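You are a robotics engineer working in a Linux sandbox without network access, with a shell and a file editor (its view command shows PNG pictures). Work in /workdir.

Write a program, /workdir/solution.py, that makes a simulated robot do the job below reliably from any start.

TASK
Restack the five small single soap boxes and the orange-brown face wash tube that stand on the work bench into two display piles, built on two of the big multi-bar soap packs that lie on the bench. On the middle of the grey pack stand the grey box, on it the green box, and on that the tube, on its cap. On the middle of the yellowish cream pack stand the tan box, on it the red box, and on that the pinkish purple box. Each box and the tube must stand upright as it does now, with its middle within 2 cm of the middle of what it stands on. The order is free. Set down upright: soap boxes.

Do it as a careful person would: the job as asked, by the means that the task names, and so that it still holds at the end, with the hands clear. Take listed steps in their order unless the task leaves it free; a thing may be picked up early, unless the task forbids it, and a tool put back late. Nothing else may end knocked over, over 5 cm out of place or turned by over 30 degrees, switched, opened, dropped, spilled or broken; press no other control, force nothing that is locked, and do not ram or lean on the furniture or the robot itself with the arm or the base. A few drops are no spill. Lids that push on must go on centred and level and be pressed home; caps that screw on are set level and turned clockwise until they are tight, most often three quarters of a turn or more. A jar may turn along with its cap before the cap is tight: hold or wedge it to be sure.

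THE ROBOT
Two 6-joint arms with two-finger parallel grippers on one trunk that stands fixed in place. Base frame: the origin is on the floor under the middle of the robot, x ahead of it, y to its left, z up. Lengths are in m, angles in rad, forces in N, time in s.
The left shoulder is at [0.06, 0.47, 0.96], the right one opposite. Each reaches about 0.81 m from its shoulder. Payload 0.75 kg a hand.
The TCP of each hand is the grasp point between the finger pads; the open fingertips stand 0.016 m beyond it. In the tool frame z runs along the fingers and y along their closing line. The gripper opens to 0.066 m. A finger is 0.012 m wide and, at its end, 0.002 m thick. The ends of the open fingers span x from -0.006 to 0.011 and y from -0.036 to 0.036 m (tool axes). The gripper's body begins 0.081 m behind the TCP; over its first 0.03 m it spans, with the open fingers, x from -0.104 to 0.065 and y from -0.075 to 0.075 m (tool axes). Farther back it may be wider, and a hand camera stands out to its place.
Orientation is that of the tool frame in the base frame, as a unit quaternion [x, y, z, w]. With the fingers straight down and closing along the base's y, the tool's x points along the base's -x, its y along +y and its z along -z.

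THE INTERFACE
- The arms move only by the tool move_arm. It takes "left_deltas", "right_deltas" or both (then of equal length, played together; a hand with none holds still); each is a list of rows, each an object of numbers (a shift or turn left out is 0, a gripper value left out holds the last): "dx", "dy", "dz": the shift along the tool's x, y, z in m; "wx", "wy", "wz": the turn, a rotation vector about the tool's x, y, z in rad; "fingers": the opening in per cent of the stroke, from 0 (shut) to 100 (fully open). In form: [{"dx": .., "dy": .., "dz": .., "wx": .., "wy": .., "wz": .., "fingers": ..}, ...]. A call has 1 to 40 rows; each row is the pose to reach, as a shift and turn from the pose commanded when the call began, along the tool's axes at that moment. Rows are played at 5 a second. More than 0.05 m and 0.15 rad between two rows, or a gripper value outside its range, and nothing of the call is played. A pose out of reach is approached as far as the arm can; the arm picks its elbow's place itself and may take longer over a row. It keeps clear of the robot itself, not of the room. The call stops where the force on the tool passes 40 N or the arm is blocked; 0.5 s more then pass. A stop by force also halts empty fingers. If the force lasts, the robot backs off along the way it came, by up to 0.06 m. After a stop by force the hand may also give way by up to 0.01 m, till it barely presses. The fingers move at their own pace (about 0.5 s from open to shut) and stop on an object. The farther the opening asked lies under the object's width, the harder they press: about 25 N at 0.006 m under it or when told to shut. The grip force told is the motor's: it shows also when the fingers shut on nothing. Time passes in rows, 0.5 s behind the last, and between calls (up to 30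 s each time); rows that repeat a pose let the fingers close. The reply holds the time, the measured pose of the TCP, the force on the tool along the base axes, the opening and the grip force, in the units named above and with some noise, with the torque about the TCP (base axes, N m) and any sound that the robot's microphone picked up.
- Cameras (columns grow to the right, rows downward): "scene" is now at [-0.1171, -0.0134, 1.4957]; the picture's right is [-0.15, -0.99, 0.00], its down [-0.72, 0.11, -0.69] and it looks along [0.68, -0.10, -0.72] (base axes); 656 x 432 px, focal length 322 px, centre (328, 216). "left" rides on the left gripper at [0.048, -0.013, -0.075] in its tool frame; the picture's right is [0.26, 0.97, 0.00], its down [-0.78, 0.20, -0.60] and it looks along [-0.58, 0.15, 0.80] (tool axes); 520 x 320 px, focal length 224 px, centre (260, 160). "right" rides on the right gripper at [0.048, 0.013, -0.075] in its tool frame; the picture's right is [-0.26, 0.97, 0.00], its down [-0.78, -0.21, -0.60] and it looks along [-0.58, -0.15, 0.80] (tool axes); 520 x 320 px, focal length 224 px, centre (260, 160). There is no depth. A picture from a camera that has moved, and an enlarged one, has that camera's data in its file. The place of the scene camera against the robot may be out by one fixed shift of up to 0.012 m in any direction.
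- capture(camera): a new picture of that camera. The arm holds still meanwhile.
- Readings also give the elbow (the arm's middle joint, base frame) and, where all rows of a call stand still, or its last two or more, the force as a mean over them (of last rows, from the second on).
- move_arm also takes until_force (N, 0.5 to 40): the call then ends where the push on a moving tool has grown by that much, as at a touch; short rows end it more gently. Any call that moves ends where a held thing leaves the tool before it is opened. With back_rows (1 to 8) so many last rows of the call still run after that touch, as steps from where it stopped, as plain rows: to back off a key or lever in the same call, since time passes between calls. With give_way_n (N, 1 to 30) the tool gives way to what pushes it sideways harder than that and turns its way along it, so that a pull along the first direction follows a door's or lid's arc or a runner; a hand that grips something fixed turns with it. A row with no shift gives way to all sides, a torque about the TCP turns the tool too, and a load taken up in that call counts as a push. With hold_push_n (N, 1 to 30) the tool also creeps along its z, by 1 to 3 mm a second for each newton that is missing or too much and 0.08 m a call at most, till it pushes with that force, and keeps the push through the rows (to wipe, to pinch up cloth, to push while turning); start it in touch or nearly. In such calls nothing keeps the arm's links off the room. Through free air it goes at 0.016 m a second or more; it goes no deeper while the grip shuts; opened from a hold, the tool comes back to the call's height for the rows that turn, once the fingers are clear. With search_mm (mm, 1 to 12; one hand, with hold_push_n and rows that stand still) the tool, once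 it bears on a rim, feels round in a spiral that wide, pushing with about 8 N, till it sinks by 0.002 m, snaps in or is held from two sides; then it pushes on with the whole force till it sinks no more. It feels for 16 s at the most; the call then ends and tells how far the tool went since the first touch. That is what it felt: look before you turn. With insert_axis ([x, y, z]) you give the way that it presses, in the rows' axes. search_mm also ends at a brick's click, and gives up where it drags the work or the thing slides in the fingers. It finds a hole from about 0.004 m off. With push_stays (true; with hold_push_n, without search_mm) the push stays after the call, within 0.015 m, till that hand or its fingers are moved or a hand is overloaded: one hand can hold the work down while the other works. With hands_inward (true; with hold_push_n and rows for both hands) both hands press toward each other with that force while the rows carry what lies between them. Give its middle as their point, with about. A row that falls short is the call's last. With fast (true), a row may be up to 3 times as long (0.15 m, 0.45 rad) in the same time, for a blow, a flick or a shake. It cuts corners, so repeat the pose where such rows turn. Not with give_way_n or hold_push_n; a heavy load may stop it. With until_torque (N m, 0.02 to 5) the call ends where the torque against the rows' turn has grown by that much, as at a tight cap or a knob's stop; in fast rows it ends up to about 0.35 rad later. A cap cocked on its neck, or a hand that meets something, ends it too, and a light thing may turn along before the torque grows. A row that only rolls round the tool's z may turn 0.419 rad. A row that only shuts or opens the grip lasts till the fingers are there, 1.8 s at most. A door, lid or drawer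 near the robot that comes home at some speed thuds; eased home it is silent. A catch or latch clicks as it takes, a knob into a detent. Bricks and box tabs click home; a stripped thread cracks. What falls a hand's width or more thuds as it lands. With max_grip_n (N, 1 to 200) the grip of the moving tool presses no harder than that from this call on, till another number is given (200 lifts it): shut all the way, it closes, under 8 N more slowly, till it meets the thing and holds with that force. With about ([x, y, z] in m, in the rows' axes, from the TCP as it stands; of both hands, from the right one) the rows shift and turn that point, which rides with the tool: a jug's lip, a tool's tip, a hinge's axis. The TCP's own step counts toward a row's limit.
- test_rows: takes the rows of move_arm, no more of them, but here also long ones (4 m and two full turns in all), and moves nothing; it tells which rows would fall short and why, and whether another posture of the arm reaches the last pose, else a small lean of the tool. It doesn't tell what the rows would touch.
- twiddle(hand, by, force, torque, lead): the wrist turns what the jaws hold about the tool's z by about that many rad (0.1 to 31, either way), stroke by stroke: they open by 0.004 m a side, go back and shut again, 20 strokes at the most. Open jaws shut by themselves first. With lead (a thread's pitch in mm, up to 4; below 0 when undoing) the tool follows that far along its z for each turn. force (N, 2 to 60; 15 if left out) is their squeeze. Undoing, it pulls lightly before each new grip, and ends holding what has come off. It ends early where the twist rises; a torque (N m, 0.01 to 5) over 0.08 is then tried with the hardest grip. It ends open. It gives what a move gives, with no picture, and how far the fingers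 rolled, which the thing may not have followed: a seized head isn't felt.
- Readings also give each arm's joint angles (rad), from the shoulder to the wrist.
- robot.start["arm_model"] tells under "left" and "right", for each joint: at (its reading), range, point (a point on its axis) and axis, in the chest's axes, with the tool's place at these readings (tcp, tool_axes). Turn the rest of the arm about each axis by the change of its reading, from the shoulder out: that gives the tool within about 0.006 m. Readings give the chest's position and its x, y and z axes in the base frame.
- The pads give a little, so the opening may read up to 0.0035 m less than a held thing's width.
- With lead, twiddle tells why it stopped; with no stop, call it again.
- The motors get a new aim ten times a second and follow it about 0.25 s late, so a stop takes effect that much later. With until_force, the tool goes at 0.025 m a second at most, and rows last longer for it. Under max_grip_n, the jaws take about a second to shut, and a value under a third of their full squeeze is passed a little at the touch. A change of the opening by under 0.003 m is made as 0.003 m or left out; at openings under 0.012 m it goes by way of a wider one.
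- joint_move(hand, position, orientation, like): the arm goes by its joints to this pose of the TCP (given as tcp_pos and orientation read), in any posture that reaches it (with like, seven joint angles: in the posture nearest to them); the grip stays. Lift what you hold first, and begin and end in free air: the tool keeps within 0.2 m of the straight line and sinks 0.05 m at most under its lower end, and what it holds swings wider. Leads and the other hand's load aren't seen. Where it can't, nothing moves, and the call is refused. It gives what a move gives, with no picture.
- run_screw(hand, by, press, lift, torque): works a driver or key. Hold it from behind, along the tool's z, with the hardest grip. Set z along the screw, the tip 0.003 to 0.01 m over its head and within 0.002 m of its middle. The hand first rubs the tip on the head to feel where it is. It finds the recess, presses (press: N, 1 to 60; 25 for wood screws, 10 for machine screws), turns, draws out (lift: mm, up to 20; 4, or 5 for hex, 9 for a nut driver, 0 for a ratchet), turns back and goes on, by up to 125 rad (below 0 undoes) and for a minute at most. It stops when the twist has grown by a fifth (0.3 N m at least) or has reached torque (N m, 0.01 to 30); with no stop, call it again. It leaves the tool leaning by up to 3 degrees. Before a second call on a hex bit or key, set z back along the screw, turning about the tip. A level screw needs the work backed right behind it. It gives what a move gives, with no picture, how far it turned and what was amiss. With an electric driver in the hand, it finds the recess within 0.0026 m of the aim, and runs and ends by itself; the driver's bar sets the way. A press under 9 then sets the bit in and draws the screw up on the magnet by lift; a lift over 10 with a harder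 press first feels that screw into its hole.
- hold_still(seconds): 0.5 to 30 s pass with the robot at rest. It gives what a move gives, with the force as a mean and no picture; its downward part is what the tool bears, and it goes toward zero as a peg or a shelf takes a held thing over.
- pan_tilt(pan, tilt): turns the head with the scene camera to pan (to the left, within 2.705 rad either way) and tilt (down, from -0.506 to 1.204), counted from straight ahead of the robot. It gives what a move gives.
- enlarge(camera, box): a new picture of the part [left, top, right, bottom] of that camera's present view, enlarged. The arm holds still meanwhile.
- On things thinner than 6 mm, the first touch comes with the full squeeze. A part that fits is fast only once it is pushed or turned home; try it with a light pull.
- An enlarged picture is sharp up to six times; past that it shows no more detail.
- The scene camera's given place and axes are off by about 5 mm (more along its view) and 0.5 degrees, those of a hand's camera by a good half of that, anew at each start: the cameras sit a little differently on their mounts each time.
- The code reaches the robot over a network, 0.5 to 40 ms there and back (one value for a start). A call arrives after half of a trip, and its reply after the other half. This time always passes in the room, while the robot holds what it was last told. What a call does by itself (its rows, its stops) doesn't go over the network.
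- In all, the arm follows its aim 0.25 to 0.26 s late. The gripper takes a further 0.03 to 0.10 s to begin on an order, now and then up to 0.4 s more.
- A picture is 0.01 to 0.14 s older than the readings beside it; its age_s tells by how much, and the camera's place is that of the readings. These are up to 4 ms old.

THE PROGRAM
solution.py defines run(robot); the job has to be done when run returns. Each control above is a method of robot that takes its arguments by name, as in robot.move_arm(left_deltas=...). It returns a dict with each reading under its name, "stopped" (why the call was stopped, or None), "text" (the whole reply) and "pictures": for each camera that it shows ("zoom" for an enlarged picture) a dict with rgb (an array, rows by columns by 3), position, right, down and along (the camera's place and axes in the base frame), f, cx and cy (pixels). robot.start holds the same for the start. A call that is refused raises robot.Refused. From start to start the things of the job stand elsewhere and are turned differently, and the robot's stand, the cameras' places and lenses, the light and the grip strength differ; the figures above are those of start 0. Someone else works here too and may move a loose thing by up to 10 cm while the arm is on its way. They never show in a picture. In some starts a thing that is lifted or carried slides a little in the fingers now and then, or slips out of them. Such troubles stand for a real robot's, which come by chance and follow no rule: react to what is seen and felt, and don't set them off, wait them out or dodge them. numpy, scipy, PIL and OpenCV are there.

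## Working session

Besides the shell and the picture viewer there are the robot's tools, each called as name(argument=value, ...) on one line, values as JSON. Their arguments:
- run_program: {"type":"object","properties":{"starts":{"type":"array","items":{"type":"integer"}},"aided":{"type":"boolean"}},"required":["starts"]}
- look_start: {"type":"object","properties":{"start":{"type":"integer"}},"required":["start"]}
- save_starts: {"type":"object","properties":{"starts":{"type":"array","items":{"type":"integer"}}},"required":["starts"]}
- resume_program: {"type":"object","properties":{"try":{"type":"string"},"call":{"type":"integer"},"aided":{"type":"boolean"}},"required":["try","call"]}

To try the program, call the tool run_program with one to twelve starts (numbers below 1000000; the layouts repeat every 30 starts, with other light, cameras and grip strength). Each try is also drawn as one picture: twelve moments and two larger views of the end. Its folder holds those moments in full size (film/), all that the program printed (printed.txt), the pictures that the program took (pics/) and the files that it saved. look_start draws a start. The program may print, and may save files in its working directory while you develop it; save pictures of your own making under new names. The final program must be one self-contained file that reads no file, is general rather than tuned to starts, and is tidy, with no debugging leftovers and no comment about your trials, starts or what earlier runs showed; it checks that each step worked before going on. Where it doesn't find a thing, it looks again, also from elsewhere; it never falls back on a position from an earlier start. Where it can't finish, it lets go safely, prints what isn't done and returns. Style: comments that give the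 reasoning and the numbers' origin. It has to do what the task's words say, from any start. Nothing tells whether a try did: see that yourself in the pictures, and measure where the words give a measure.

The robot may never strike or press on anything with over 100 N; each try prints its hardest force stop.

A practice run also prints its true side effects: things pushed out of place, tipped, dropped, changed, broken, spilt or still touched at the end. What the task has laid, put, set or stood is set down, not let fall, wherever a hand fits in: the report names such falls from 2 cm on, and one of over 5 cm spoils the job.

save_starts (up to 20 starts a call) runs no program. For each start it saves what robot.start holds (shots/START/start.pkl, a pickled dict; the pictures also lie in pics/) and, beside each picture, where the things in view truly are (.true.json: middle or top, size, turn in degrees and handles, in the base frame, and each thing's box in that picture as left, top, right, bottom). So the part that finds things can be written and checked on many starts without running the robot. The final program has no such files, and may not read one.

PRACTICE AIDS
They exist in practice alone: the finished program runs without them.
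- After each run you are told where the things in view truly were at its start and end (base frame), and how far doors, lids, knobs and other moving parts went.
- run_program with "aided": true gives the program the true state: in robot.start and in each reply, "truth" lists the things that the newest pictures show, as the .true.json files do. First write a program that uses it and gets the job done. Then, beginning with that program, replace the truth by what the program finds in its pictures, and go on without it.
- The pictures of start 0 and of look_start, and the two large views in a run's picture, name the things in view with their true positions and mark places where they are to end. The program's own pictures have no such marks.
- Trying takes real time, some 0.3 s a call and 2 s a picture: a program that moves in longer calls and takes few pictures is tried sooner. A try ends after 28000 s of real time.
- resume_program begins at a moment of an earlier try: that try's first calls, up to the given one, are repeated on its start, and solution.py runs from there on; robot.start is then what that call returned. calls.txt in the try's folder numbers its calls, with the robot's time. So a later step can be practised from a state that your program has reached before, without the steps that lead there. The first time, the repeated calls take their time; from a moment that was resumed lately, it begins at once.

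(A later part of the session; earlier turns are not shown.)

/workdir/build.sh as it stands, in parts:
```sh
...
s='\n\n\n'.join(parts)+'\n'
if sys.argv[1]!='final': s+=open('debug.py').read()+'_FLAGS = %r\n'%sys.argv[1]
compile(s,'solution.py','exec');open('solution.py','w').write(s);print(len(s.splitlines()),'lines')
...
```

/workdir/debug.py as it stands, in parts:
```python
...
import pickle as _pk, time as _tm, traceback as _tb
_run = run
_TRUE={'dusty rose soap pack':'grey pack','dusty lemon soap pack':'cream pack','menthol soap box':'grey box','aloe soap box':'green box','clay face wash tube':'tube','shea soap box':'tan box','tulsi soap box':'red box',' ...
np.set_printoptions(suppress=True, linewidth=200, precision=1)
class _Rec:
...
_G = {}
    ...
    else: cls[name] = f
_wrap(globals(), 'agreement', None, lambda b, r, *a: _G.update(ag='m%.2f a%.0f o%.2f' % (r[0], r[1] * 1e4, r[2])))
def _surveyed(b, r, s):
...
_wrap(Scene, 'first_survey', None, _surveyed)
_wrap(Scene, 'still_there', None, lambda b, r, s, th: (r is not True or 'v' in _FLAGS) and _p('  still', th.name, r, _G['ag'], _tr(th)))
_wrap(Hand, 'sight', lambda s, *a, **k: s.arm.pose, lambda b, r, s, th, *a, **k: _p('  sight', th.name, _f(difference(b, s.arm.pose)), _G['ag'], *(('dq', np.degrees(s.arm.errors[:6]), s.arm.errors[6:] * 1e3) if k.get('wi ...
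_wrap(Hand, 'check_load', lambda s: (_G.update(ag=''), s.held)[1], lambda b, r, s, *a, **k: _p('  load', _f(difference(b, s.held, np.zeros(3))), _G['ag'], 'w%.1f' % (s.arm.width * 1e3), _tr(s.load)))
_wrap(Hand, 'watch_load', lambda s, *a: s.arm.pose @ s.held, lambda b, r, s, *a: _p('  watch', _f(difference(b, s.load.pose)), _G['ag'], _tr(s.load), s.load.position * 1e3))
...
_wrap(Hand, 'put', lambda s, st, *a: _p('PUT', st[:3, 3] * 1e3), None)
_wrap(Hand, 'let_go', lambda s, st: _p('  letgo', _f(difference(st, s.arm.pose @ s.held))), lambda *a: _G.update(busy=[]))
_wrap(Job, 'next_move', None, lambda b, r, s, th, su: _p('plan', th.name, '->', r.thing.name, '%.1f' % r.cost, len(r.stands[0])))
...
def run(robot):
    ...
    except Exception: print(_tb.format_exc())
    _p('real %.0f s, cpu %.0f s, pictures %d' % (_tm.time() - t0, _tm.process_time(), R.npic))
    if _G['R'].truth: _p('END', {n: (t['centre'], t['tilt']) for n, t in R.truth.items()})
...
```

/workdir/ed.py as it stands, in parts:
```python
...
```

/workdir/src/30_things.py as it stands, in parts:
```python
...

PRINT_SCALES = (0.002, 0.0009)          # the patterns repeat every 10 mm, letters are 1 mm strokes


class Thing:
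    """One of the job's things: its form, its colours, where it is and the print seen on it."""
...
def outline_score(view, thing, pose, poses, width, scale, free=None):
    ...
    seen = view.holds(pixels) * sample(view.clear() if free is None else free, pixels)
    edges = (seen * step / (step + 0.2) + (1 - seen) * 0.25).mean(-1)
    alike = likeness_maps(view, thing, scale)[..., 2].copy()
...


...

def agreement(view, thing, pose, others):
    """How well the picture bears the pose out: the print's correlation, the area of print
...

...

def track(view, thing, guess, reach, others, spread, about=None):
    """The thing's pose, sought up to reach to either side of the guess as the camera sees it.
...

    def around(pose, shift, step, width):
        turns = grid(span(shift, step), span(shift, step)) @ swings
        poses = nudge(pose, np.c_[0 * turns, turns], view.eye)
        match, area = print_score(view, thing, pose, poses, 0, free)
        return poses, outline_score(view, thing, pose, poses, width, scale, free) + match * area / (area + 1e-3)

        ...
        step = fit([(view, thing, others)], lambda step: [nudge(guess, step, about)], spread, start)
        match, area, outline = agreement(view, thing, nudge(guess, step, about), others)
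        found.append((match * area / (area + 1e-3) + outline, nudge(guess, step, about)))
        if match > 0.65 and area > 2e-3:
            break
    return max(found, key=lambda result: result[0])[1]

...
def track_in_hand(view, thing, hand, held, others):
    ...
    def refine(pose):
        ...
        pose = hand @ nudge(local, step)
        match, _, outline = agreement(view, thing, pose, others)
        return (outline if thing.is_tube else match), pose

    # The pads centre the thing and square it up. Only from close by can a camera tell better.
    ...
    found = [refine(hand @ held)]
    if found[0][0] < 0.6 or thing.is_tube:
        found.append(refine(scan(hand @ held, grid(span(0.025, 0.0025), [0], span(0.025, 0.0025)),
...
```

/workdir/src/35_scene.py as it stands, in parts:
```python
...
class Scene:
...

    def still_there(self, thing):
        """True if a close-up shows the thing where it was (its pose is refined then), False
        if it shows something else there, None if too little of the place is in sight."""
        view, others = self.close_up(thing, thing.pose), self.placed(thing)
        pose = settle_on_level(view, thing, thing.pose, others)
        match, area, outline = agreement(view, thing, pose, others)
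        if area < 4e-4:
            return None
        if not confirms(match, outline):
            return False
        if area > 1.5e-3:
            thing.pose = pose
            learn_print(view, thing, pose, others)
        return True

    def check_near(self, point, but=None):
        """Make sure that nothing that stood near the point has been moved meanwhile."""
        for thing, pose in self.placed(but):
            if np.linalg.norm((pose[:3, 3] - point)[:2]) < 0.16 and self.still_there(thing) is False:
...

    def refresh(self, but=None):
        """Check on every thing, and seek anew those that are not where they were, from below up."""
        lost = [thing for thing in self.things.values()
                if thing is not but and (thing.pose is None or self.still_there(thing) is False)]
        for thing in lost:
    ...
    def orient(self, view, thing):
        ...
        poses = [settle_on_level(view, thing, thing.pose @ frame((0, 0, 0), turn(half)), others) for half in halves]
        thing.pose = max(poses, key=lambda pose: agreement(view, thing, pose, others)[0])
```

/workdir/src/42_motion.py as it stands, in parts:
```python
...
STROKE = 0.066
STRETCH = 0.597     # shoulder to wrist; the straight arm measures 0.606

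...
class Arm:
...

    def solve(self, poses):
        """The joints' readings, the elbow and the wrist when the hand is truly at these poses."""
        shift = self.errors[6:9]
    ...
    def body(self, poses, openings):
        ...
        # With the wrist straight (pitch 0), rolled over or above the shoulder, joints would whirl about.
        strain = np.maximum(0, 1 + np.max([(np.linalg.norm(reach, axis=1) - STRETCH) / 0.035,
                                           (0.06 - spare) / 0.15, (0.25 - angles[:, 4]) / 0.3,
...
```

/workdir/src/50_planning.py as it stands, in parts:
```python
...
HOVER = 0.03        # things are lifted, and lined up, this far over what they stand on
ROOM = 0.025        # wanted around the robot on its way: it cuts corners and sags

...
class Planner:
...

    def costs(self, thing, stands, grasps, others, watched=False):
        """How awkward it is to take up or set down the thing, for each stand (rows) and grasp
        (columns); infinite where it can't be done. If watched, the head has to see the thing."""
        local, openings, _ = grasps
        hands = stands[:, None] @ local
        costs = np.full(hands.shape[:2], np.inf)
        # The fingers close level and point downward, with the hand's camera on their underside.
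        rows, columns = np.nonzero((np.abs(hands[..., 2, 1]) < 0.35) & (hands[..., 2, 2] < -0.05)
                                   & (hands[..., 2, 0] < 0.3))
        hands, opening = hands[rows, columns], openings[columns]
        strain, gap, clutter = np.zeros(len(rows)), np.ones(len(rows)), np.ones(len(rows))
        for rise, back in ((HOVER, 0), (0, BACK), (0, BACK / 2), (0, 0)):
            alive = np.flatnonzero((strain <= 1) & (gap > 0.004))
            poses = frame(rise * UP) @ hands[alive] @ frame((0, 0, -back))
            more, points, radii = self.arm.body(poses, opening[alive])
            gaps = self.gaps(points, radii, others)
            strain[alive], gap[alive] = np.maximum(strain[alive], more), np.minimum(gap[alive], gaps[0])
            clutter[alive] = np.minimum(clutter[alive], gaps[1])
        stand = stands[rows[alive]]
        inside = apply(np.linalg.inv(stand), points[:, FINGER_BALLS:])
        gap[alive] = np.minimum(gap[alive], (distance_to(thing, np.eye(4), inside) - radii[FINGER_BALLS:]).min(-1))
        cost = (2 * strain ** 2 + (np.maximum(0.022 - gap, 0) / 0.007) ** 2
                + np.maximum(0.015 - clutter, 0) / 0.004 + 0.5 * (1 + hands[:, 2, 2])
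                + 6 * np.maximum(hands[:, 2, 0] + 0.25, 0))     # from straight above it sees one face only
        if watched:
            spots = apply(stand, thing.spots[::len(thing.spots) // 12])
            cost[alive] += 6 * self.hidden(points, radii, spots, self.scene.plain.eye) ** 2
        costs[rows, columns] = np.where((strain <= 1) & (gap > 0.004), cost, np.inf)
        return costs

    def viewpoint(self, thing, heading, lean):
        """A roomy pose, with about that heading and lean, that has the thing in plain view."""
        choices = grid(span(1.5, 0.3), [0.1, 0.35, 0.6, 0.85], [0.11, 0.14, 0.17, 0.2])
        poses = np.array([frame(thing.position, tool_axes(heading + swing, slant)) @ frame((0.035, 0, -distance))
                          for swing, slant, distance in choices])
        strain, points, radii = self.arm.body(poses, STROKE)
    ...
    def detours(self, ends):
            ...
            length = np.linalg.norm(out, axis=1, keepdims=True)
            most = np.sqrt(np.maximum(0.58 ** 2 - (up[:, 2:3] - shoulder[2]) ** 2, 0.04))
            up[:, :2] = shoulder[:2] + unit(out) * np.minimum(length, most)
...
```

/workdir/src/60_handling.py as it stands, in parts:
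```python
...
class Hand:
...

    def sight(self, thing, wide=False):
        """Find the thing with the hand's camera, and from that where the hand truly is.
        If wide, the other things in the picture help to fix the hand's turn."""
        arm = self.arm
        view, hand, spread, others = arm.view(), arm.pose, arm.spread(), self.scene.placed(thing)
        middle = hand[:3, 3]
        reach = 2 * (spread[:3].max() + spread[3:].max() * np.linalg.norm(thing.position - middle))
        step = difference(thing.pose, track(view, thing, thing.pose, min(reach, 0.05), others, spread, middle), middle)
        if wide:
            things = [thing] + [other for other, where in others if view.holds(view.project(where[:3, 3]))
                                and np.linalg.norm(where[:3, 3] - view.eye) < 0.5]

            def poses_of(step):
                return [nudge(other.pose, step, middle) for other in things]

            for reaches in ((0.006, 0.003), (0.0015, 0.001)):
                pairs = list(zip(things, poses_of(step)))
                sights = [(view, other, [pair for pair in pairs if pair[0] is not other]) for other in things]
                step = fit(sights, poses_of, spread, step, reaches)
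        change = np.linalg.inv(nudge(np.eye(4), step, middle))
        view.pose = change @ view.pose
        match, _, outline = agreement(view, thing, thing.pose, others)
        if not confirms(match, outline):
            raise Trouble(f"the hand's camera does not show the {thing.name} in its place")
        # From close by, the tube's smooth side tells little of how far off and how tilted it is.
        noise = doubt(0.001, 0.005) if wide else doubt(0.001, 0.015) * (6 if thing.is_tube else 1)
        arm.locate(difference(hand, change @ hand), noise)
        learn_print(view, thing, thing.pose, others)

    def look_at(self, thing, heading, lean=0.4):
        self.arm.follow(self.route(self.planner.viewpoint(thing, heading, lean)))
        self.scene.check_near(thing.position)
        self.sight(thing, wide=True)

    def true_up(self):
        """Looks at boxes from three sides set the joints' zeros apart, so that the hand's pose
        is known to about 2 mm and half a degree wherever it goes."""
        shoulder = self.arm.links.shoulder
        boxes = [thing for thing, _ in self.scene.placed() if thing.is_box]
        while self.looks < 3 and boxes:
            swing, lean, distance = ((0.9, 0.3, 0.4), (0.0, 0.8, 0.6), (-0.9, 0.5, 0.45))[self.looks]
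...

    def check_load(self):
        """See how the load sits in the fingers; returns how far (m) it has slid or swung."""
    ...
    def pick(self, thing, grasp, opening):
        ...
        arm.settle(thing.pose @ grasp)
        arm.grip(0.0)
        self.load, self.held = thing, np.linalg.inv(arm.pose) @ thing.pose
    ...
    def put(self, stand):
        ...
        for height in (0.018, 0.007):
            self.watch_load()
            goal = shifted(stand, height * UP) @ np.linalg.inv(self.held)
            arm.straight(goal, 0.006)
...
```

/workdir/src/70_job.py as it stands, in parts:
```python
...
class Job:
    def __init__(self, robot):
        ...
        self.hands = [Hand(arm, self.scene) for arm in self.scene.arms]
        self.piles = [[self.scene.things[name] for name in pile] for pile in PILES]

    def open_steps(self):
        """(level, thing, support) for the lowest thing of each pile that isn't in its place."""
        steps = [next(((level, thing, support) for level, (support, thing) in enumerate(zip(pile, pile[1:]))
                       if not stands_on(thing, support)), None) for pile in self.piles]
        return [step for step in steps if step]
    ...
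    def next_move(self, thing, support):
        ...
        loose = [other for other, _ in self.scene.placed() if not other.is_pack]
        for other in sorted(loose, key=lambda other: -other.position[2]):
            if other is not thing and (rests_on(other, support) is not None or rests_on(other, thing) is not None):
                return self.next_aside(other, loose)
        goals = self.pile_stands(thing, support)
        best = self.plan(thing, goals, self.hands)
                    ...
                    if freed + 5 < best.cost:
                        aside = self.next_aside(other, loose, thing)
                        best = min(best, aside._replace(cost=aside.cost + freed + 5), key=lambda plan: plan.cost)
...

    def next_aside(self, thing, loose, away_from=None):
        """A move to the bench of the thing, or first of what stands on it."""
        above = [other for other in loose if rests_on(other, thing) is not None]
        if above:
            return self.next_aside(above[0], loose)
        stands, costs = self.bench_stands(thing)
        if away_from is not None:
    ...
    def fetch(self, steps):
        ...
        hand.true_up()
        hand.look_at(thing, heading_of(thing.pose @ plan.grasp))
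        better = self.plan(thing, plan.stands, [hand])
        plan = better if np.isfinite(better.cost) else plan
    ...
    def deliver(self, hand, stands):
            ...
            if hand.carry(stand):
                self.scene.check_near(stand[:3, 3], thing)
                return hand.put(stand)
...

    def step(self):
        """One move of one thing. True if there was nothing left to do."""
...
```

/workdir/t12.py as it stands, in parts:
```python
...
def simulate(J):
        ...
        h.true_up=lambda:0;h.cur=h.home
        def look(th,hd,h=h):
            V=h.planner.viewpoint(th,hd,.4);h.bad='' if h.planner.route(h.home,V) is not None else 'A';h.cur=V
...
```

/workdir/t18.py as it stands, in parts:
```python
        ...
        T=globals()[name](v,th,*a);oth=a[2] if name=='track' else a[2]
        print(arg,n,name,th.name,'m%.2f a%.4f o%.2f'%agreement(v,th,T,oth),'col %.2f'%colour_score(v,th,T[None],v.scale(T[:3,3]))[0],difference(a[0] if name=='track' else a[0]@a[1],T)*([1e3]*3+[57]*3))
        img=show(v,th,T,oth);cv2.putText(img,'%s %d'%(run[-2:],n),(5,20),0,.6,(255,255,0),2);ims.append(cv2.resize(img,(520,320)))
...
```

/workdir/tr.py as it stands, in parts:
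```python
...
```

```bash
cd /workdir; export OMP_NUM_THREADS=1 OPENBLAS_NUM_THREADS=1; python - <<'E'
from ed import *
p='src/30_things.py'
cut(p,'def agreement(','def track(','''def evidence(view, thing, pose, others):
    """How well the picture bears the pose out, and how much of the thing (m^2) it shows.
    A true pose gives the print a correlation of 0.5 to 0.9, a false one under 0.3; a crisp
    outline adds to that. The tube is mostly plain, so its outline alone has to tell."""
    free, scale = unhidden(view, pose, others), view.scale(pose[:3, 3])
    pixels = edge_points(view, thing, pose, 0.005)[1]
    share = (view.holds(pixels) * sample(free, pixels)).mean()
    outline = outline_score(view, thing, pose, pose[None], 0.001, scale, free)[0]
    outline = (outline - UNSEEN * (1 - share)) / max(share, 0.3)
    if thing.is_tube:
        return outline, share ** 3 * thing.size[0] * thing.size[2]
    match, area = print_score(view, thing, pose, pose[None], 1, free)
    return match[0] + max(0.0, outline - 0.55), area[0]


''')
sub(p,'''(1 - seen) * 0.25).mean(-1)''','''(1 - seen) * UNSEEN).mean(-1)''')
sub(p,'''letters are 1 mm strokes
''','''letters are 1 mm strokes
UNSEEN = 0.25                           # a hidden edge scores as much as a line drawn at random
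REFUTED, CONFIRMED, CERTAIN = 0.3, 0.47, 0.75    # degrees of evidence
''')
sub(p,'''        match, area, outline = agreement(view, thing, nudge(guess, step, about), others)
        found.append((match * area / (area + 1e-3) + outline, nudge(guess, step, about)))
        if match > 0.65 and area > 2e-3:
            break
''','''        pose = nudge(guess, step, about)
        found.append((around(pose, 0, 1, 0.001, 1)[1][0], pose))
        belief, area = evidence(view, thing, pose, others)
        if belief > CERTAIN and area > 2e-3:
            break
''')
sub(p,'''    def around(pose, shift, step, width):''','''    def around(pose, shift, step, width, level=0):''')
sub(p,'''print_score(view, thing, pose, poses, 0, free)
        return poses, outline''','''print_score(view, thing, pose, poses, level, free)
        return poses, outline''')
sub(p,'''        match, _, outline = agreement(view, thing, pose, others)
        return (outline if thing.is_tube else match), pose
''','''        return evidence(view, thing, pose, others)[0], pose
''')
sub(p,"if found[0][0] < 0.6 or thing.is_tube:","if found[0][0] < CERTAIN:")

p='src/35_scene.py'
cut(p,'    def still_there(','    def refresh(','''    def still_there(self, thing):
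        """The evidence of a close-up that the thing is where it was; its pose is refined then.
        A thing that is hidden gets the benefit of the doubt."""
        view, others = self.close_up(thing, thing.pose), self.placed(thing)
        pose = settle_on_level(view, thing, thing.pose, others)
        belief, area = evidence(view, thing, pose, others)
        if belief > CONFIRMED and area > 1.5e-3:
            thing.pose = pose
            learn_print(view, thing, pose, others)
        return belief if area > 6e-4 else CONFIRMED

    def check_near(self, point, reach, but=None):
        """Make sure that nothing that stood within reach of the point has been moved meanwhile."""
        for thing, pose in self.placed(but):
            if np.linalg.norm((pose[:3, 3] - point)[:2]) < reach and self.still_there(thing) < REFUTED:
                raise Trouble(f"the {thing.name} is no longer where it was")

''')
sub(p,"self.still_there(thing) is False)]","self.still_there(thing) < CONFIRMED)]")
sub(p,"agreement(view, thing, pose, others)[0])","evidence(view, thing, pose, others)[0])")

p='src/42_motion.py'
sub(p,"STRETCH = 0.597     # shoulder to wrist; the straight arm measures 0.606","""# From shoulder to wrist the straight arm measures 0.606 m. Beyond this, the joints' friction
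# alone reads as nearly the 40 N at which a move is stopped.
STRETCH = 0.585""")
sub(p,"STRETCH) / 0.035,","STRETCH) / 0.04,")
sub(p,'''    def solve(self, poses):
        """The joints' readings''','''    def distrust(self):
        """A camera does not show what it should: the errors may not be as they were thought."""
        self.covariance = 0.7 * self.covariance + 0.3 * np.diag(ERRORS ** 2)

    def solve(self, poses):
        """The joints' readings''')

p='src/50_planning.py'
cut(p,'    def costs(','    def viewpoint(','''    def costs(self, thing, stands, grasps, others, watched=False):
        """How awkward it is to take up or set down the thing, for each stand (rows) and grasp
        (columns); infinite where it can't be done. If watched, the head has to see the thing."""
        local, openings = grasps[:2]
        costs = np.full((len(stands), len(local)), np.inf)
        # The fingers close level and point downward, with the hand's camera on their underside.
        x, y, z = np.moveaxis(np.einsum("sk,gkj->sgj", stands[:, 2, :3], local[:, :3, :3]), -1, 0)
        pairs = np.argwhere((np.abs(y) < 0.35) & (z < -0.05) & (x < 0.3))
        for first in range(0, len(pairs), 1000):
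            rows, columns = pairs[first:first + 1000].T
            costs[rows, columns] = self.awkwardness(thing, stands[rows], stands[rows] @ local[columns],
                                                    openings[columns], others, watched)
        return costs

    def awkwardness(self, thing, stands, hands, openings, others, watched):
        """The cost of each of these tool poses at the thing on its stand, and of the ways to and from it."""
        strain, gap, clutter = np.zeros(len(hands)), np.ones(len(hands)), np.ones(len(hands))
        for rise, back in ((HOVER, 0), (0, BACK), (0, BACK / 2), (0, 0)):
            alive = np.flatnonzero((strain <= 1) & (gap > 0.004))
            poses = frame(rise * UP) @ hands[alive] @ frame((0, 0, -back))
            more, points, radii = self.arm.body(poses, openings[alive])
            gaps = self.gaps(points, radii, others)
            strain[alive], gap[alive] = np.maximum(strain[alive], more), np.minimum(gap[alive], gaps[0])
            clutter[alive] = np.minimum(clutter[alive], gaps[1])
        inside = apply(np.linalg.inv(stands[alive]), points[:, FINGER_BALLS:])
        gap[alive] = np.minimum(gap[alive], (distance_to(thing, np.eye(4), inside) - radii[FINGER_BALLS:]).min(-1))
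        cost = (4 * strain ** 2 + (np.maximum(0.022 - gap, 0) / 0.007) ** 2
                + np.maximum(0.015 - clutter, 0) / 0.004 + 0.5 * (1 + hands[:, 2, 2])
                + 6 * np.maximum(hands[:, 2, 0] + 0.25, 0))     # from straight above it sees one face only
        if watched:
            spots = apply(stands[alive], thing.spots[::len(thing.spots) // 12])
            cost[alive] += 6 * self.hidden(points, radii, spots, self.scene.plain.eye) ** 2
        return np.where((strain <= 1) & (gap > 0.004), cost, np.inf)

''')
sub(p,"np.sqrt(np.maximum(0.58 ** 2 -","np.sqrt(np.maximum((STRETCH - 0.02) ** 2 -")

p='src/60_handling.py'
cut(p,'    def sight(','    def check_load(','''    def sight(self, thing, wide=False):
        """Find the thing with the hand's camera, and from that where the hand truly is; False if
        it isn't there. If wide, the other things in the picture help to fix the hand's turn."""
        arm, placed = self.arm, self.scene.placed
        view, hand, spread = arm.view(), arm.pose, arm.spread()
        camera, middle, found = view.pose, hand[:3, 3], []
        things = [thing] + [other for other, where in placed(thing) if wide and view.holds(view.project(where[:3, 3]))
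                            and np.linalg.norm(where[:3, 3] - view.eye) < 0.5]

        def poses_of(step):
            return [nudge(other.pose, step, middle) for other in things]

        for lead in things[:3]:
            view.pose = camera
            reach = min(0.05, 2 * (spread[:3].max() + spread[3:].max() * np.linalg.norm(lead.position - middle)))
            step = difference(lead.pose, track(view, lead, lead.pose, reach, placed(lead), spread, middle), middle)
            for reaches in ((0.006, 0.003), (0.0015, 0.001)) * wide:
                pairs = list(zip(things, poses_of(step)))
                sights = [(view, other, [pair for pair in pairs if pair[0] is not other]) for other in things]
                step = fit(sights, poses_of, spread, step, reaches)
            change = np.linalg.inv(nudge(np.eye(4), step, middle))
            view.pose = change @ camera
            beliefs, areas = np.array([evidence(view, other, other.pose, placed(other)) for other in things]).T
            found.append((np.average(beliefs, weights=areas + 1e-6), beliefs[0], change))
            if found[-1][0] > CERTAIN:
                break
        _, belief, change = max(found, key=lambda result: result[0])
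        if belief < CONFIRMED:
            return False
        # From close by, the tube's smooth side tells little of how far off and how tilted it is.
        noise = doubt(0.001, 0.005) if len(things) > 1 else doubt(0.001, 0.015) * (6 if thing.is_tube else 1)
        arm.locate(difference(hand, change @ hand), noise)
        view.pose = change @ camera
        learn_print(view, thing, thing.pose, placed(thing))
        return True

    def look_at(self, thing, heading, lean=0.4):
        self.arm.follow(self.route(self.planner.viewpoint(thing, heading, lean)))
        self.scene.check_near(thing.position, NEAR)
        if self.sight(thing, wide=True):
            return True
        self.arm.distrust()
        return False

    def true_up(self):
        """Looks at boxes from three sides set the joints' zeros apart, so that the hand's pose
        is known to about 2 mm and half a degree wherever it goes."""
        shoulder = self.arm.links.shoulder
        boxes = [thing for thing, _ in self.scene.placed() if thing.is_box]
        while self.looks < 3:
            if not boxes:
                raise Trouble(f"the {self.arm.side} hand's camera can't make out any box")
            swing, lean, distance = ((0.9, 0.3, 0.4), (0.0, 0.8, 0.6), (-0.9, 0.5, 0.45))[self.looks]
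            box = min(boxes, key=lambda box: abs(np.linalg.norm(box.position - shoulder) - distance))
            if self.look_at(box, np.arctan2(*(box.position - shoulder)[1::-1]) + swing * np.sign(shoulder[1]), lean):
                self.looks += 1
            else:
                boxes.remove(box)

''')
sub(p,'''        match, _, outline = agreement(view, thing, pose, others)
        if confirms(match, outline):
''','''        belief, area = evidence(view, thing, pose, others)
        if belief > CONFIRMED and area > 1e-3:
''')
sub(p,'''        match, area, outline = agreement(view, thing, pose, others)
        if area > 1e-3 and confirms(match, outline):
''','''        belief, area = evidence(view, thing, pose, others)
        if belief > CONFIRMED and area > 1e-3:
''')
cut(p,'''        self.scene.check_near(thing.position)
        for back''','        arm.grip(0.0)','''        self.scene.check_near(thing.position, NEAR)
        for back in (0.04, 0.0, 0.0):
            # Either camera's word will do: the head's only refines less.
            if not self.sight(thing) and self.scene.still_there(thing) <= CONFIRMED:
                raise Trouble(f"neither camera shows the {thing.name} in its place")
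            stop = thing.pose @ grasp @ frame((0, 0, -back))
            if np.linalg.norm(stop[:3, 3] - arm.pose[:3, 3]) > 0.01:
                arm.straight(stop)
            arm.settle(stop, 0.002 + back / 40)
''')
sub(p,'''        self.watch_load()
        goal = stand @''','''        self.scene.check_near(stand[:3, 3], 0.03, thing)
        self.watch_load()
        goal = stand @''')
sub('src/50_planning.py','''ROOM = 0.025 ''','''NEAR = 0.16         # what stands this near a thing may meet the hand that takes it
ROOM = 0.025 ''')

p='src/70_job.py'
sub(p,"check_near(stand[:3, 3], thing)","check_near(stand[:3, 3], NEAR, thing)")
cut(p,'    def step(self)',None,'''    def unload(self, hand):
        """A load left over from trouble goes on to its pile if it can, else to the bench."""
        thing = hand.load
        hand.check_load()
        self.scene.refresh(thing)
        for _, due, support in self.open_steps():
            if due is thing and self.setbacks < 3 and support.pose is not None and not self.resting_on(support):
                return self.deliver(hand, self.pile_stands(thing, support))
        self.deliver(hand, self.bench_stands(thing))

    def step(self):
        """One move of one thing. True if there was nothing left to do."""
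        for hand in self.hands:
            hand.recover()
            if hand.load is not None:
                self.unload(hand)
            hand.park()
        self.scene.refresh()
        steps = self.open_steps()
        if steps:
            plan = self.fetch(steps)
            self.deliver(plan.hand, plan.stands)
        return not steps

    def run(self):
        for hand in self.hands:
            hand.arm.anchor()
            hand.arm.straight(hand.home, 0.03, learn=False)
        self.scene.aim_head()
        self.scene.first_survey()
        for _ in range(30):
            try:
                if self.step():
                    print("Both piles stand.")
                    return
                self.setbacks = 0
            except Trouble as trouble:
                print(f"Trouble: {trouble}.")
                self.setbacks += 1
                if self.setbacks > 5:
                    break


def run(robot):
    Job(robot).run()
''')
sub(p,'''        self.piles = [[self.scene.things[name] for name in pile] for pile in PILES]
''','''        self.piles = [[self.scene.things[name] for name in pile] for pile in PILES]
        self.setbacks = 0       # troubles since the last move that worked

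    def resting_on(self, support):
        return [thing for thing, _ in self.scene.placed() if rests_on(thing, support) is not None]
''')
sub(p,'''        for other in sorted(loose, key=lambda other: -other.position[2]):
            if other is not thing and (rests_on(other, support) is not None or rests_on(other, thing) is not None):
                return self.next_aside(other, loose)
''','''        for other in self.resting_on(thing) + self.resting_on(support):
            if other is not thing:
                return self.next_aside(other)
''')
sub(p,"self.next_aside(other, loose, thing)","self.next_aside(other, thing)")
sub(p,'''    def next_aside(self, thing, loose, away_from=None):''','''    def next_aside(self, thing, away_from=None):''')
sub(p,'''        above = [other for other in loose if rests_on(other, thing) is not None]
        if above:
            return self.next_aside(above[0], loose)
''','''        for other in self.resting_on(thing):
            return self.next_aside(other)
''')
sub(p,'''        hand.look_at(thing, heading_of(thing.pose @ plan.grasp))
''','''        heading = heading_of(thing.pose @ plan.grasp)
        if not any(hand.look_at(thing, heading + swing, lean) for swing, lean in ((0, 0.4), (0.6, 0.7), (-0.6, 0.7))):
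            hand.looks = 0
            raise Trouble(f"the hand's camera does not show the {thing.name} in its place")
''')

p='debug.py'
sub(p,"""_wrap(globals(), 'agreement', None, lambda b, r, *a: _G.update(ag='m%.2f a%.0f o%.2f' % (r[0], r[1] * 1e4, r[2])))""",
"""def _ev(b, r, view, thing, *a):
    _G.update(ag='b%.2f a%.0f' % (r[0], r[1] * 1e4)); _G.setdefault('all', {})[thing.name] = '%s%.2f/%.0f' % (thing.name[:4] + thing.name[-1], r[0], r[1] * 1e4)
_wrap(globals(), 'evidence', None, _ev)""")
sub(p,"(r is not True or 'v' in _FLAGS) and _p('  still', th.name, r,","(r < 0.6 or 'v' in _FLAGS) and _p('  still', th.name,")
cut(p,"_wrap(Hand, 'sight'","_wrap(Hand, 'check_load'","""_wrap(Hand, 'sight', lambda s, *a, **k: (_G.update(all={}), s.arm.pose)[1], lambda b, r, s, th, *a, **k: _p('  sight' if r else '  MISS', th.name, _f(difference(b, s.arm.pose)), *_G['all'].values(), *(('dq', np.degrees(s.arm.errors[:6]), s.arm.errors[6:] * 1e3) if k.get('wide') else ())))
""")
sub(p,"lambda *a: _G.update(busy=[]))","lambda b, r, s, st: (_G['R'].truth.pop(_G['busy'][0], None) if _G.get('busy') else 0, _G.update(busy=[])))")
sub(p,"'real %.0f s, cpu %.0f s, pictures %d' % (_tm.time() - t0, _tm.process_time(), R.npic)","'real %.0f s, cpu %.0f s, pictures %d, mem %d' % (_tm.time() - t0, _tm.process_time(), R.npic, __import__('resource').getrusage(0).ru_maxrss / 1024)")
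sub(p,"_run = run\n","_run = run\ncv2.setNumThreads(1)\n")
s=open('t12.py').read().replace("def look(th,hd,h=h):","def look(th,hd,ln=.4,h=h):").replace("h.cur=V\n","h.cur=V;return True\n");open('t12.py','w').write(s)
E
sed -i "s/'m%.2f a%.4f o%.2f'%agreement/'b%.2f a%.4f'%evidence/" t18.py
(/usr/bin/time -f %MkB python t12.py $(seq 0 14) > a.txt &  python t12.py $(seq 15 29) > b.txt; wait); cat a.txt b.txt | sed 's/  */ /g'; python t18.py 010_start4:309,324 010_start5:287 010_start6:39,302 010_start9:281;  ./build.sh x
```

```text
15 grey l> 37 1.9|tan r> 15 1.4|gree l> 45 0.9|red r> 29 0.5|purp r> 29 0.5|tube l> 75 1.1 5s
16 grey l> 45 5.4|tan r> 22 1.3|gree l> 52 0.7|red r> 37 0.4|purp r> 52 0.8|tube l> 75 1.1 5s
17 tan r> 45 1.6|red r> 45 1.2|purp r> 52 3.0|tube l_ 52 3.5|grey l> 59 5.1|gree l> 59 6.6|tube l> 82 5.2 12s
18 grey l> 22 1.4|tan l> 52 3.1|gree l> 52 0.6|red r> 45 2.7|purp r> 52 1.4|tube l> 67 2.3 4s
19 grey l> 15 1.3|tan r> 37 1.6|gree l> 22 0.5|red r> 45 2.8|purp r> 52 1.7|tube l> 75 1.3 4s
20 grey l> 37 5.1|gree l> 52 1.0|tan r_ 15 6.0|tan r> 59 1.7|red r> 52 0.8|purp r> 52 2.1|tube l> 75 1.4 14s
21 grey l> 15 1.4|gree l> 29 1.6|tan l> 45 6.4|red r> 52 2.8|purp r> 52 2.2|tube l> 67 5.1 4s
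22 grey l> 22 1.4|tan l> 59 4.0|gree l> 29 0.5|red r> 59 8.6|purp r> 67 8.2|tube l_ 7 9.0|tube l> 74 1.0 7s
23 grey l> 15 3.8|tan r> 22 1.3|gree l> 29 0.5|red r> 15 8.0|purp r> 29 0.5|tube l> 75 1.1 5s
24 grey l> 45 1.9|tan r> 22 4.1|gree l> 37 4.3|red r> 29 0.5|purp r> 37 0.7|tube l> 75 1.2 3s
25 grey l> 15 1.2|tan l> 52 1.8|gree l> 15 0.4|red r> 52 2.3|purp r> 52 1.8|tube l> 75 1.0 5s
26 grey l> 52 1.7|tan r> 37 3.5|red r> 22 1.1|purp r> 37 0.6|gree l_ 7 10.3|gree l> 52 1.0|tube l> 67 2.6 8s
27 grey l> 29 3.5|tan r> 37 1.8|red r> 45 0.8|purp r> 52 0.8|gree l> 37 5.0|tube l> 75 1.1 4s
28 grey l> 15 2.1|tan l> 59 2.2|gree l> 15 0.3|red r> 37 5.2|purp r> 52 1.4|tube l> 52 2.4 5s
29 grey l> 52 1.6|tan r> 29 1.4|gree l> 45 1.2|red r> 37 0.8|purp r> 45 1.0|tube l> 75 1.1 4s
010_start4:309,324 309 track tube b0.56 a0.0109 col 0.08 [ 1.1 -0.9 -0.6 -0.2  0.1  0.4]
010_start4:309,324 324 track tube b0.48 a0.0109 col 0.08 [ 2.5  0.5  2.8 -0.2 -0.1 -0.2]
010_start5:287 287 track grey box b0.33 a0.0057 col 0.47 [  1.   20.8 -14.3  -1.2   9.    1.3]
010_start6:39,302 39 track grey box b0.51 a0.0033 col 0.44 [-9.1 -1.7 -0.6 -0.4  0.8  0.2]
010_start6:39,302 302 track tube b0.86 a0.0014 col 0.25 [-0.8 -2.   0.2 -0.4 -0.1 -0.5]
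010_start9:281 281 track tube b0.88 a0.0024 col 0.34 [ 1.9 -0.5  3.1 -0.4 -0.1 -0.2]
1704 linesbash: /usr/bin/time: No such file or directory
```

```bash
cd /workdir; export OMP_NUM_THREADS=1 OPENBLAS_NUM_THREADS=1; (python t12.py $(seq 0 6) > a.txt &  python t12.py $(seq 7 14) > b.txt; wait); cat a.txt b.txt | sed 's/  */ /g'
```

```text
 0 tan r> 29 1.4|red r> 45 1.0|purp r> 52 1.0|grey l> 29 8.4|gree l> 37 1.6|tube l> 67 4.4 11s
 1 grey l> 22 1.4|tan r> 22 1.3|gree l> 22 2.3|red r> 22 3.3|purp r> 37 0.7|tube l> 67 2.2 4s
 2 tan r> 37 1.5|grey l> 15 8.4|gree l> 15 0.5|red r_ 15 5.6|red r> 45 0.8|purp r> 45 4.4|nothing that is left can be found and reached 14s
 3 grey l> 52 1.7|gree l> 52 1.1|tan r_ 15 7.1|tan r> 59 2.9|red r> 59 3.9|purp r> 59 9.6|tube l> 67 2.9 10s
 4 grey l> 52 3.2|tan r> 22 1.6|gree l> 52 1.2|red r> 22 5.6|purp r> 45 1.3|tube l_ 7 9.1|tube l> 75 1.1 4s
 5 grey r> 37 1.6|tan r> 15 1.3|gree r> 59 4.8|red r> 22 0.3|purp r> 45 0.5|tube l> 75 1.5 5s
 6 grey l> 22 2.0|tan l> 52 4.5|gree l> 29 1.4|red r> 45 0.8|purp r> 52 0.8|tube l> 75 1.0 4s
 7 grey r> 45 5.0|tan r> 22 1.3|gree l> 52 1.5|red r> 37 0.6|purp r> 52 0.8|tube l> 75 1.1 5s
 8 grey l> 45 3.9|tan r> 45 1.9|red r> 45 1.5|purp r> 52 1.6|gree l_ 15 6.4|gree l> 52 2.0|tube l_ 7 10.5|tube l> 82 2.4 14s
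 9 grey l> 22 3.0|tan r> 22 1.3|gree l> 52 1.2|red r> 37 0.4|purp r> 52 0.8|tube l> 29 6.8 5s
10 grey l> 15 1.4|tan r> 37 2.5|gree l> 22 0.8|red r> 37 0.9|purp r> 45 1.1|tube l> 75 1.1 5s
11 grey l> 22 1.7|tan r> 45 3.3|gree l> 37 0.9|red r> 52 1.9|purp r> 52 4.2|tube l> 74 1.1 4s
12 grey l> 15 1.9|tan r> 29 1.4|gree l> 22 1.0|red r> 37 0.8|purp r> 45 1.0|tube l> 75 1.0 4s
13 grey l> 22 1.3|tan l> 59 2.8|gree l> 37 0.9|red r> 59 3.7|purp r> 59 5.1|tube l> 75 1.0 3s
14 grey l> 15 1.7|gree l> 37 0.8|red r_ 15 2.8|tan r> 22 9.5|red r> 29 0.5|purp r> 37 0.6|tube l> 67 1.8 13s
```

run_program(starts=[2,3,10,11,14,17], aided=true)

```text
start 2: the program ran to its end; ended at 326 s after 368 calls; force stops 0; side effects: none; picture: runs/011_start2/film.png
truly, at the start (base frame, m): menthol soap box middle [0.384, 0.163, 0.882], turned 90.0 degrees; dusty rose soap pack middle [0.464, 0.139, 0.879], turned -178.0 degrees; shea soap box middle [0.366, -0.171, 0.882], turned 90.0 degrees; dusty lemon soap pack middle [0.566, -0.114, 0.878], turned 148.0 degrees; aloe soap box middle [0.472, 0.335, 0.882], turned 90.0 degrees; tulsi soap box middle [0.521, -0.26, 0.882], turned 90.0 degrees; honey soap box middle [0.559, -0.367, 0.882], turned 90.0 degrees; clay face wash tube middle [0.579, 0.169, 0.935], turned -14.0 degrees
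truly, at the end (base frame, m): menthol soap box middle [0.465, 0.138, 0.941], turned -58.0 degrees; dusty rose soap pack middle [0.464, 0.139, 0.879], turned -178.0 degrees; shea soap box middle [0.567, -0.112, 0.938], turned 36.0 degrees; dusty lemon soap pack middle [0.566, -0.114, 0.878], turned 148.0 degrees; aloe soap box middle [0.466, 0.138, 1.005], turned -50.0 degrees; tulsi soap box middle [0.568, -0.111, 1.002], turned -136.0 degrees; honey soap box middle [0.572, -0.111, 1.066], turned 29.0 degrees; clay face wash tube middle [0.579, 0.169, 0.935], turned -14.0 degrees
truly, parts that move: stamp's sprung foot slides from 0 (shut) to 12 (open) mm: -0 at the start, -0 to -0 on the way, -0 at the end; scan key slides from 0 (shut) to 2 (open) mm: -0 at the start, -0 to -0 on the way, -0 at the end; print key slides from 0 (shut) to 2 (open) mm: -0 at the start, -0 to -0 on the way, -0 at the end; kitchen scale tare button slides from 0 (shut) to 2 (open) mm: -0 at the start, -0 to -0 on the way, -0 at the end; label printer lid turns from 0 (shut) to 105 (open) degrees: -0 at the start, -0 to -0 on the way, -0 at the end; top pedestal drawer slides from 0 (shut) to 455 (open) mm: 0 at the start, 0 to 0 on the way, 0 at the end
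Trouble: nothing that is left can be found and reached.
Trouble: nothing that is left can be found and reached.
Trouble: nothing that is left can be found and reached.
Trouble: nothing that is left can be found and reached.
Trouble: nothing that is left can be found and reached.
Trouble: nothing that is left can be found and reached.

start 3: the program ran to its end; ended at 360 s after 365 calls; force stops 0; side effects: none; picture: runs/011_start3/film.png
truly, at the start (base frame, m): menthol soap box middle [0.476, 0.185, 0.882], turned 90.0 degrees; dusty rose soap pack middle [0.614, 0.162, 0.879], turned 100.0 degrees; shea soap box middle [0.457, -0.073, 0.882], turned 90.0 degrees; dusty lemon soap pack middle [0.606, -0.03, 0.878], turned 113.0 degrees; aloe soap box middle [0.527, 0.428, 0.882], turned 90.0 degrees; tulsi soap box middle [0.421, -0.224, 0.882], turned 90.0 degrees; honey soap box middle [0.605, -0.274, 0.882], turned 90.0 degrees; clay face wash tube middle [0.614, 0.511, 0.935], turned -14.0 degrees
truly, at the end (base frame, m): menthol soap box middle [0.613, 0.16, 0.941], turned 108.0 degrees; dusty rose soap pack middle [0.614, 0.162, 0.879], turned 100.0 degrees; shea soap box middle [0.606, -0.03, 0.938], turned -126.0 degrees; dusty lemon soap pack middle [0.606, -0.03, 0.878], turned 113.0 degrees; aloe soap box middle [0.614, 0.16, 1.005], turned -65.0 degrees; tulsi soap box middle [0.61, -0.03, 1.002], turned 53.0 degrees; honey soap box middle [0.612, -0.029, 1.066], turned 54.0 degrees; clay face wash tube middle [0.619, 0.16, 1.122], turned -59.0 degrees
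truly, parts that move: spray bottle trigger turns from 0 (shut) to 20 (open) degrees: -0 at the start, -0 to -0 on the way, -0 at the end; kitchen scale tare button slides from 0 (shut) to 2 (open) mm: -0 at the start, -0 to -0 on the way, -0 at the end; stamp's sprung foot slides from 0 (shut) to 12 (open) mm: -0 at the start, -0 to -0 on the way, -0 at the end; scan key slides from 0 (shut) to 2 (open) mm: -0 at the start, -0 to -0 on the way, -0 at the end; print key slides from 0 (shut) to 2 (open) mm: -0 at the start, -0 to -0 on the way, -0 at the end; top pedestal drawer slides from 0 (shut) to 455 (open) mm: 0 at the start, 0 to 0 on the way, 0 at the end; label printer lid turns from 0 (shut) to 105 (open) degrees: -0 at the start, -0 to -0 on the way, -0 at the end
Both piles stand.

start 10: the program ran to its end; ended at 294 s after 325 calls; force stops 0; side effects: none; picture: runs/011_start10/film.png
truly, at the start (base frame, m): menthol soap box middle [0.314, 0.1, 0.882], turned 90.0 degrees; dusty rose soap pack middle [0.481, 0.139, 0.879], turned 154.0 degrees; shea soap box middle [0.312, -0.114, 0.882], turned 90.0 degrees; dusty lemon soap pack middle [0.496, -0.037, 0.878], turned 28.0 degrees; aloe soap box middle [0.312, 0.337, 0.882], turned 90.0 degrees; tulsi soap box middle [0.396, -0.122, 0.882], turned 90.0 degrees; honey soap box middle [0.538, -0.264, 0.882], turned 90.0 degrees; clay face wash tube middle [0.419, 0.312, 0.935], turned -105.0 degrees; shelf care card middle [0.62, -0.17, 0.85], turned -90.0 degrees
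truly, at the end (base frame, m): menthol soap box middle [0.483, 0.137, 0.941], turned 117.0 degrees; dusty rose soap pack middle [0.481, 0.139, 0.879], turned 154.0 degrees; shea soap box middle [0.5, -0.035, 0.938], turned 65.0 degrees; dusty lemon soap pack middle [0.496, -0.037, 0.878], turned 28.0 degrees; aloe soap box middle [0.486, 0.137, 1.005], turned 117.0 degrees; tulsi soap box middle [0.502, -0.035, 1.002], turned 65.0 degrees; honey soap box middle [0.505, -0.036, 1.066], turned 57.0 degrees; clay face wash tube middle [0.487, 0.138, 1.122], turned -77.0 degrees
truly, parts that move: stamp's sprung foot slides from 0 (shut) to 12 (open) mm: -0 at the start, -0 to 2.8 on the way, -0 at the end; print key slides from 0 (shut) to 2 (open) mm: -0 at the start, -0 to -0 on the way, -0 at the end; scan key slides from 0 (shut) to 2 (open) mm: -0 at the start, -0 to -0 on the way, -0 at the end; kitchen scale tare button slides from 0 (shut) to 2 (open) mm: -0 at the start, -0 to -0 on the way, -0 at the end; label printer lid turns from 0 (shut) to 105 (open) degrees: -0 at the start, -0 to -0 on the way, -0 at the end; top pedestal drawer slides from 0 (shut) to 455 (open) mm: 0 at the start, 0 to 0 on the way, 0 at the end
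Both piles stand.

start 11: the program ran to its end; ended at 355 s after 393 calls; force stops 0; side effects: dusty rose was pushed out of place; picture: runs/011_start11/film.png
truly, at the start (base frame, m): menthol soap box middle [0.384, 0.005, 0.882], turned 90.0 degrees; dusty rose soap pack middle [0.523, 0.144, 0.879], turned -79.0 degrees; shea soap box middle [0.527, -0.156, 0.882], turned 90.0 degrees; dusty lemon soap pack middle [0.565, -0.017, 0.878], turned 35.0 degrees; aloe soap box middle [0.397, 0.213, 0.882], turned 90.0 degrees; tulsi soap box middle [0.445, -0.301, 0.882], turned 90.0 degrees; honey soap box middle [0.538, -0.404, 0.882], turned 90.0 degrees; clay face wash tube middle [0.545, 0.275, 0.935], turned 6.0 degrees
truly, at the end (base frame, m): menthol soap box middle [0.59, 0.185, 0.941], turned 4.0 degrees; dusty rose soap pack middle [0.59, 0.187, 0.879], turned -63.0 degrees; shea soap box middle [0.569, -0.015, 0.938], turned 56.0 degrees; dusty lemon soap pack middle [0.565, -0.017, 0.878], turned 35.0 degrees; aloe soap box middle [0.592, 0.186, 1.005], turned -18.0 degrees; tulsi soap box middle [0.572, -0.014, 1.002], turned -124.0 degrees; honey soap box middle [0.575, -0.012, 1.066], turned 56.0 degrees; clay face wash tube middle [0.592, 0.185, 1.122], turned -79.0 degrees
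truly, parts that move: spray bottle trigger turns from 0 (shut) to 20 (open) degrees: -0 at the start, -0 to -0 on the way, -0 at the end; stamp's sprung foot slides from 0 (shut) to 12 (open) mm: -0 at the start, -0 to -0 on the way, -0 at the end; scan key slides from 0 (shut) to 2 (open) mm: -0 at the start, -0 to -0 on the way, -0 at the end; label printer lid turns from 0 (shut) to 105 (open) degrees: -0 at the start, -0 to -0 on the way, -0 at the end; kitchen scale tare button slides from 0 (shut) to 2 (open) mm: -0 at the start, -0 to -0 on the way, -0 at the end; top pedestal drawer slides from 0 (shut) to 455 (open) mm: 0 at the start, 0 to 0 on the way, 0 at the end
Trouble: the grey pack is no longer where it was.
Both piles stand.

start 14: the program ran to its end; ended at 379 s after 408 calls; force stops 0; side effects: none; picture: runs/011_start14/film.png
truly, at the start (base frame, m): menthol soap box middle [0.399, 0.17, 0.882], turned 90.0 degrees; dusty rose soap pack middle [0.491, 0.131, 0.879], turned -10.0 degrees; shea soap box middle [0.372, -0.119, 0.882], turned 90.0 degrees; dusty lemon soap pack middle [0.483, -0.113, 0.878], turned -84.0 degrees; aloe soap box middle [0.34, 0.306, 0.882], turned 90.0 degrees; tulsi soap box middle [0.319, -0.183, 0.882], turned 90.0 degrees; honey soap box middle [0.495, -0.38, 0.882], turned 90.0 degrees; clay face wash tube middle [0.451, 0.512, 0.935], turned 121.0 degrees
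truly, at the end (base frame, m): menthol soap box middle [0.493, 0.129, 0.941], turned 118.0 degrees; dusty rose soap pack middle [0.491, 0.131, 0.879], turned -10.0 degrees; shea soap box middle [0.485, -0.11, 0.938], turned 66.0 degrees; dusty lemon soap pack middle [0.483, -0.113, 0.878], turned -84.0 degrees; aloe soap box middle [0.493, 0.127, 1.005], turned 110.0 degrees; tulsi soap box middle [0.486, -0.108, 1.002], turned -107.0 degrees; honey soap box middle [0.49, -0.108, 1.066], turned 73.0 degrees; clay face wash tube middle [0.496, 0.127, 1.122], turned 103.0 degrees
truly, parts that move: stamp's sprung foot slides from 0 (shut) to 12 (open) mm: -0 at the start, -0 to -0 on the way, -0 at the end; print key slides from 0 (shut) to 2 (open) mm: -0 at the start, -0 to -0 on the way, -0 at the end; label printer lid turns from 0 (shut) to 105 (open) degrees: -0 at the start, -0 to -0 on the way, -0 at the end; top pedestal drawer slides from 0 (shut) to 455 (open) mm: 0 at the start, 0 to 0 on the way, 0 at the end; kitchen scale tare button slides from 0 (shut) to 2 (open) mm: -0 at the start, -0 to -0 on the way, -0 at the end; scan key slides from 0 (shut) to 2 (open) mm: -0 at the start, -0 to -0 on the way, -0 at the end
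Trouble: the left arm was stopped: stopped in row 6 (left hand): the held thing left the tool; the commanded pose is now the measured one.
Both piles stand.

start 17: the program ran to its end; ended at 442 s after 477 calls; force stops 0; side effects: none; picture: runs/011_start17/film.png
truly, at the start (base frame, m): menthol soap box middle [0.483, 0.01, 0.882], turned 90.0 degrees; dusty rose soap pack middle [0.634, 0.031, 0.879], turned 87.0 degrees; shea soap box middle [0.469, -0.336, 0.882], turned 90.0 degrees; dusty lemon soap pack middle [0.59, -0.144, 0.878], turned 59.0 degrees; aloe soap box middle [0.499, 0.245, 0.882], turned 90.0 degrees; tulsi soap box middle [0.573, -0.326, 0.882], turned 90.0 degrees; honey soap box middle [0.603, -0.529, 0.882], turned 90.0 degrees; clay face wash tube middle [0.607, 0.124, 0.935], turned 163.0 degrees
truly, at the end (base frame, m): menthol soap box middle [0.635, 0.031, 0.941], turned 169.0 degrees; dusty rose soap pack middle [0.634, 0.031, 0.879], turned 87.0 degrees; shea soap box middle [0.592, -0.142, 0.938], turned -106.0 degrees; dusty lemon soap pack middle [0.59, -0.144, 0.878], turned 59.0 degrees; aloe soap box middle [0.637, 0.029, 1.005], turned 154.0 degrees; tulsi soap box middle [0.595, -0.142, 1.002], turned 58.0 degrees; honey soap box middle [0.601, -0.144, 1.066], turned -130.0 degrees; clay face wash tube middle [0.64, 0.03, 1.122], turned 124.0 degrees
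truly, parts that move: stamp's sprung foot slides from 0 (shut) to 12 (open) mm: -0 at the start, -0 to -0 on the way, -0 at the end; scan key slides from 0 (shut) to 2 (open) mm: -0 at the start, -0 to -0 on the way, -0 at the end; kitchen scale tare button slides from 0 (shut) to 2 (open) mm: -0 at the start, -0 to -0 on the way, -0 at the end; label printer lid turns from 0 (shut) to 105 (open) degrees: -0 at the start, -0 to -0 on the way, -0 at the end; top pedestal drawer slides from 0 (shut) to 455 (open) mm: 0 at the start, 0 to 0 on the way, 0 at the end; spray bottle trigger turns from 0 (shut) to 20 (open) degrees: -0 at the start, -0 to -0 on the way, -0 at the end
Trouble: the tube can't be set down there as it is held.
Trouble: the tube can't be set down there as it is held.
Trouble: the tube can't be set down there as it is held.
Both piles stand.
```

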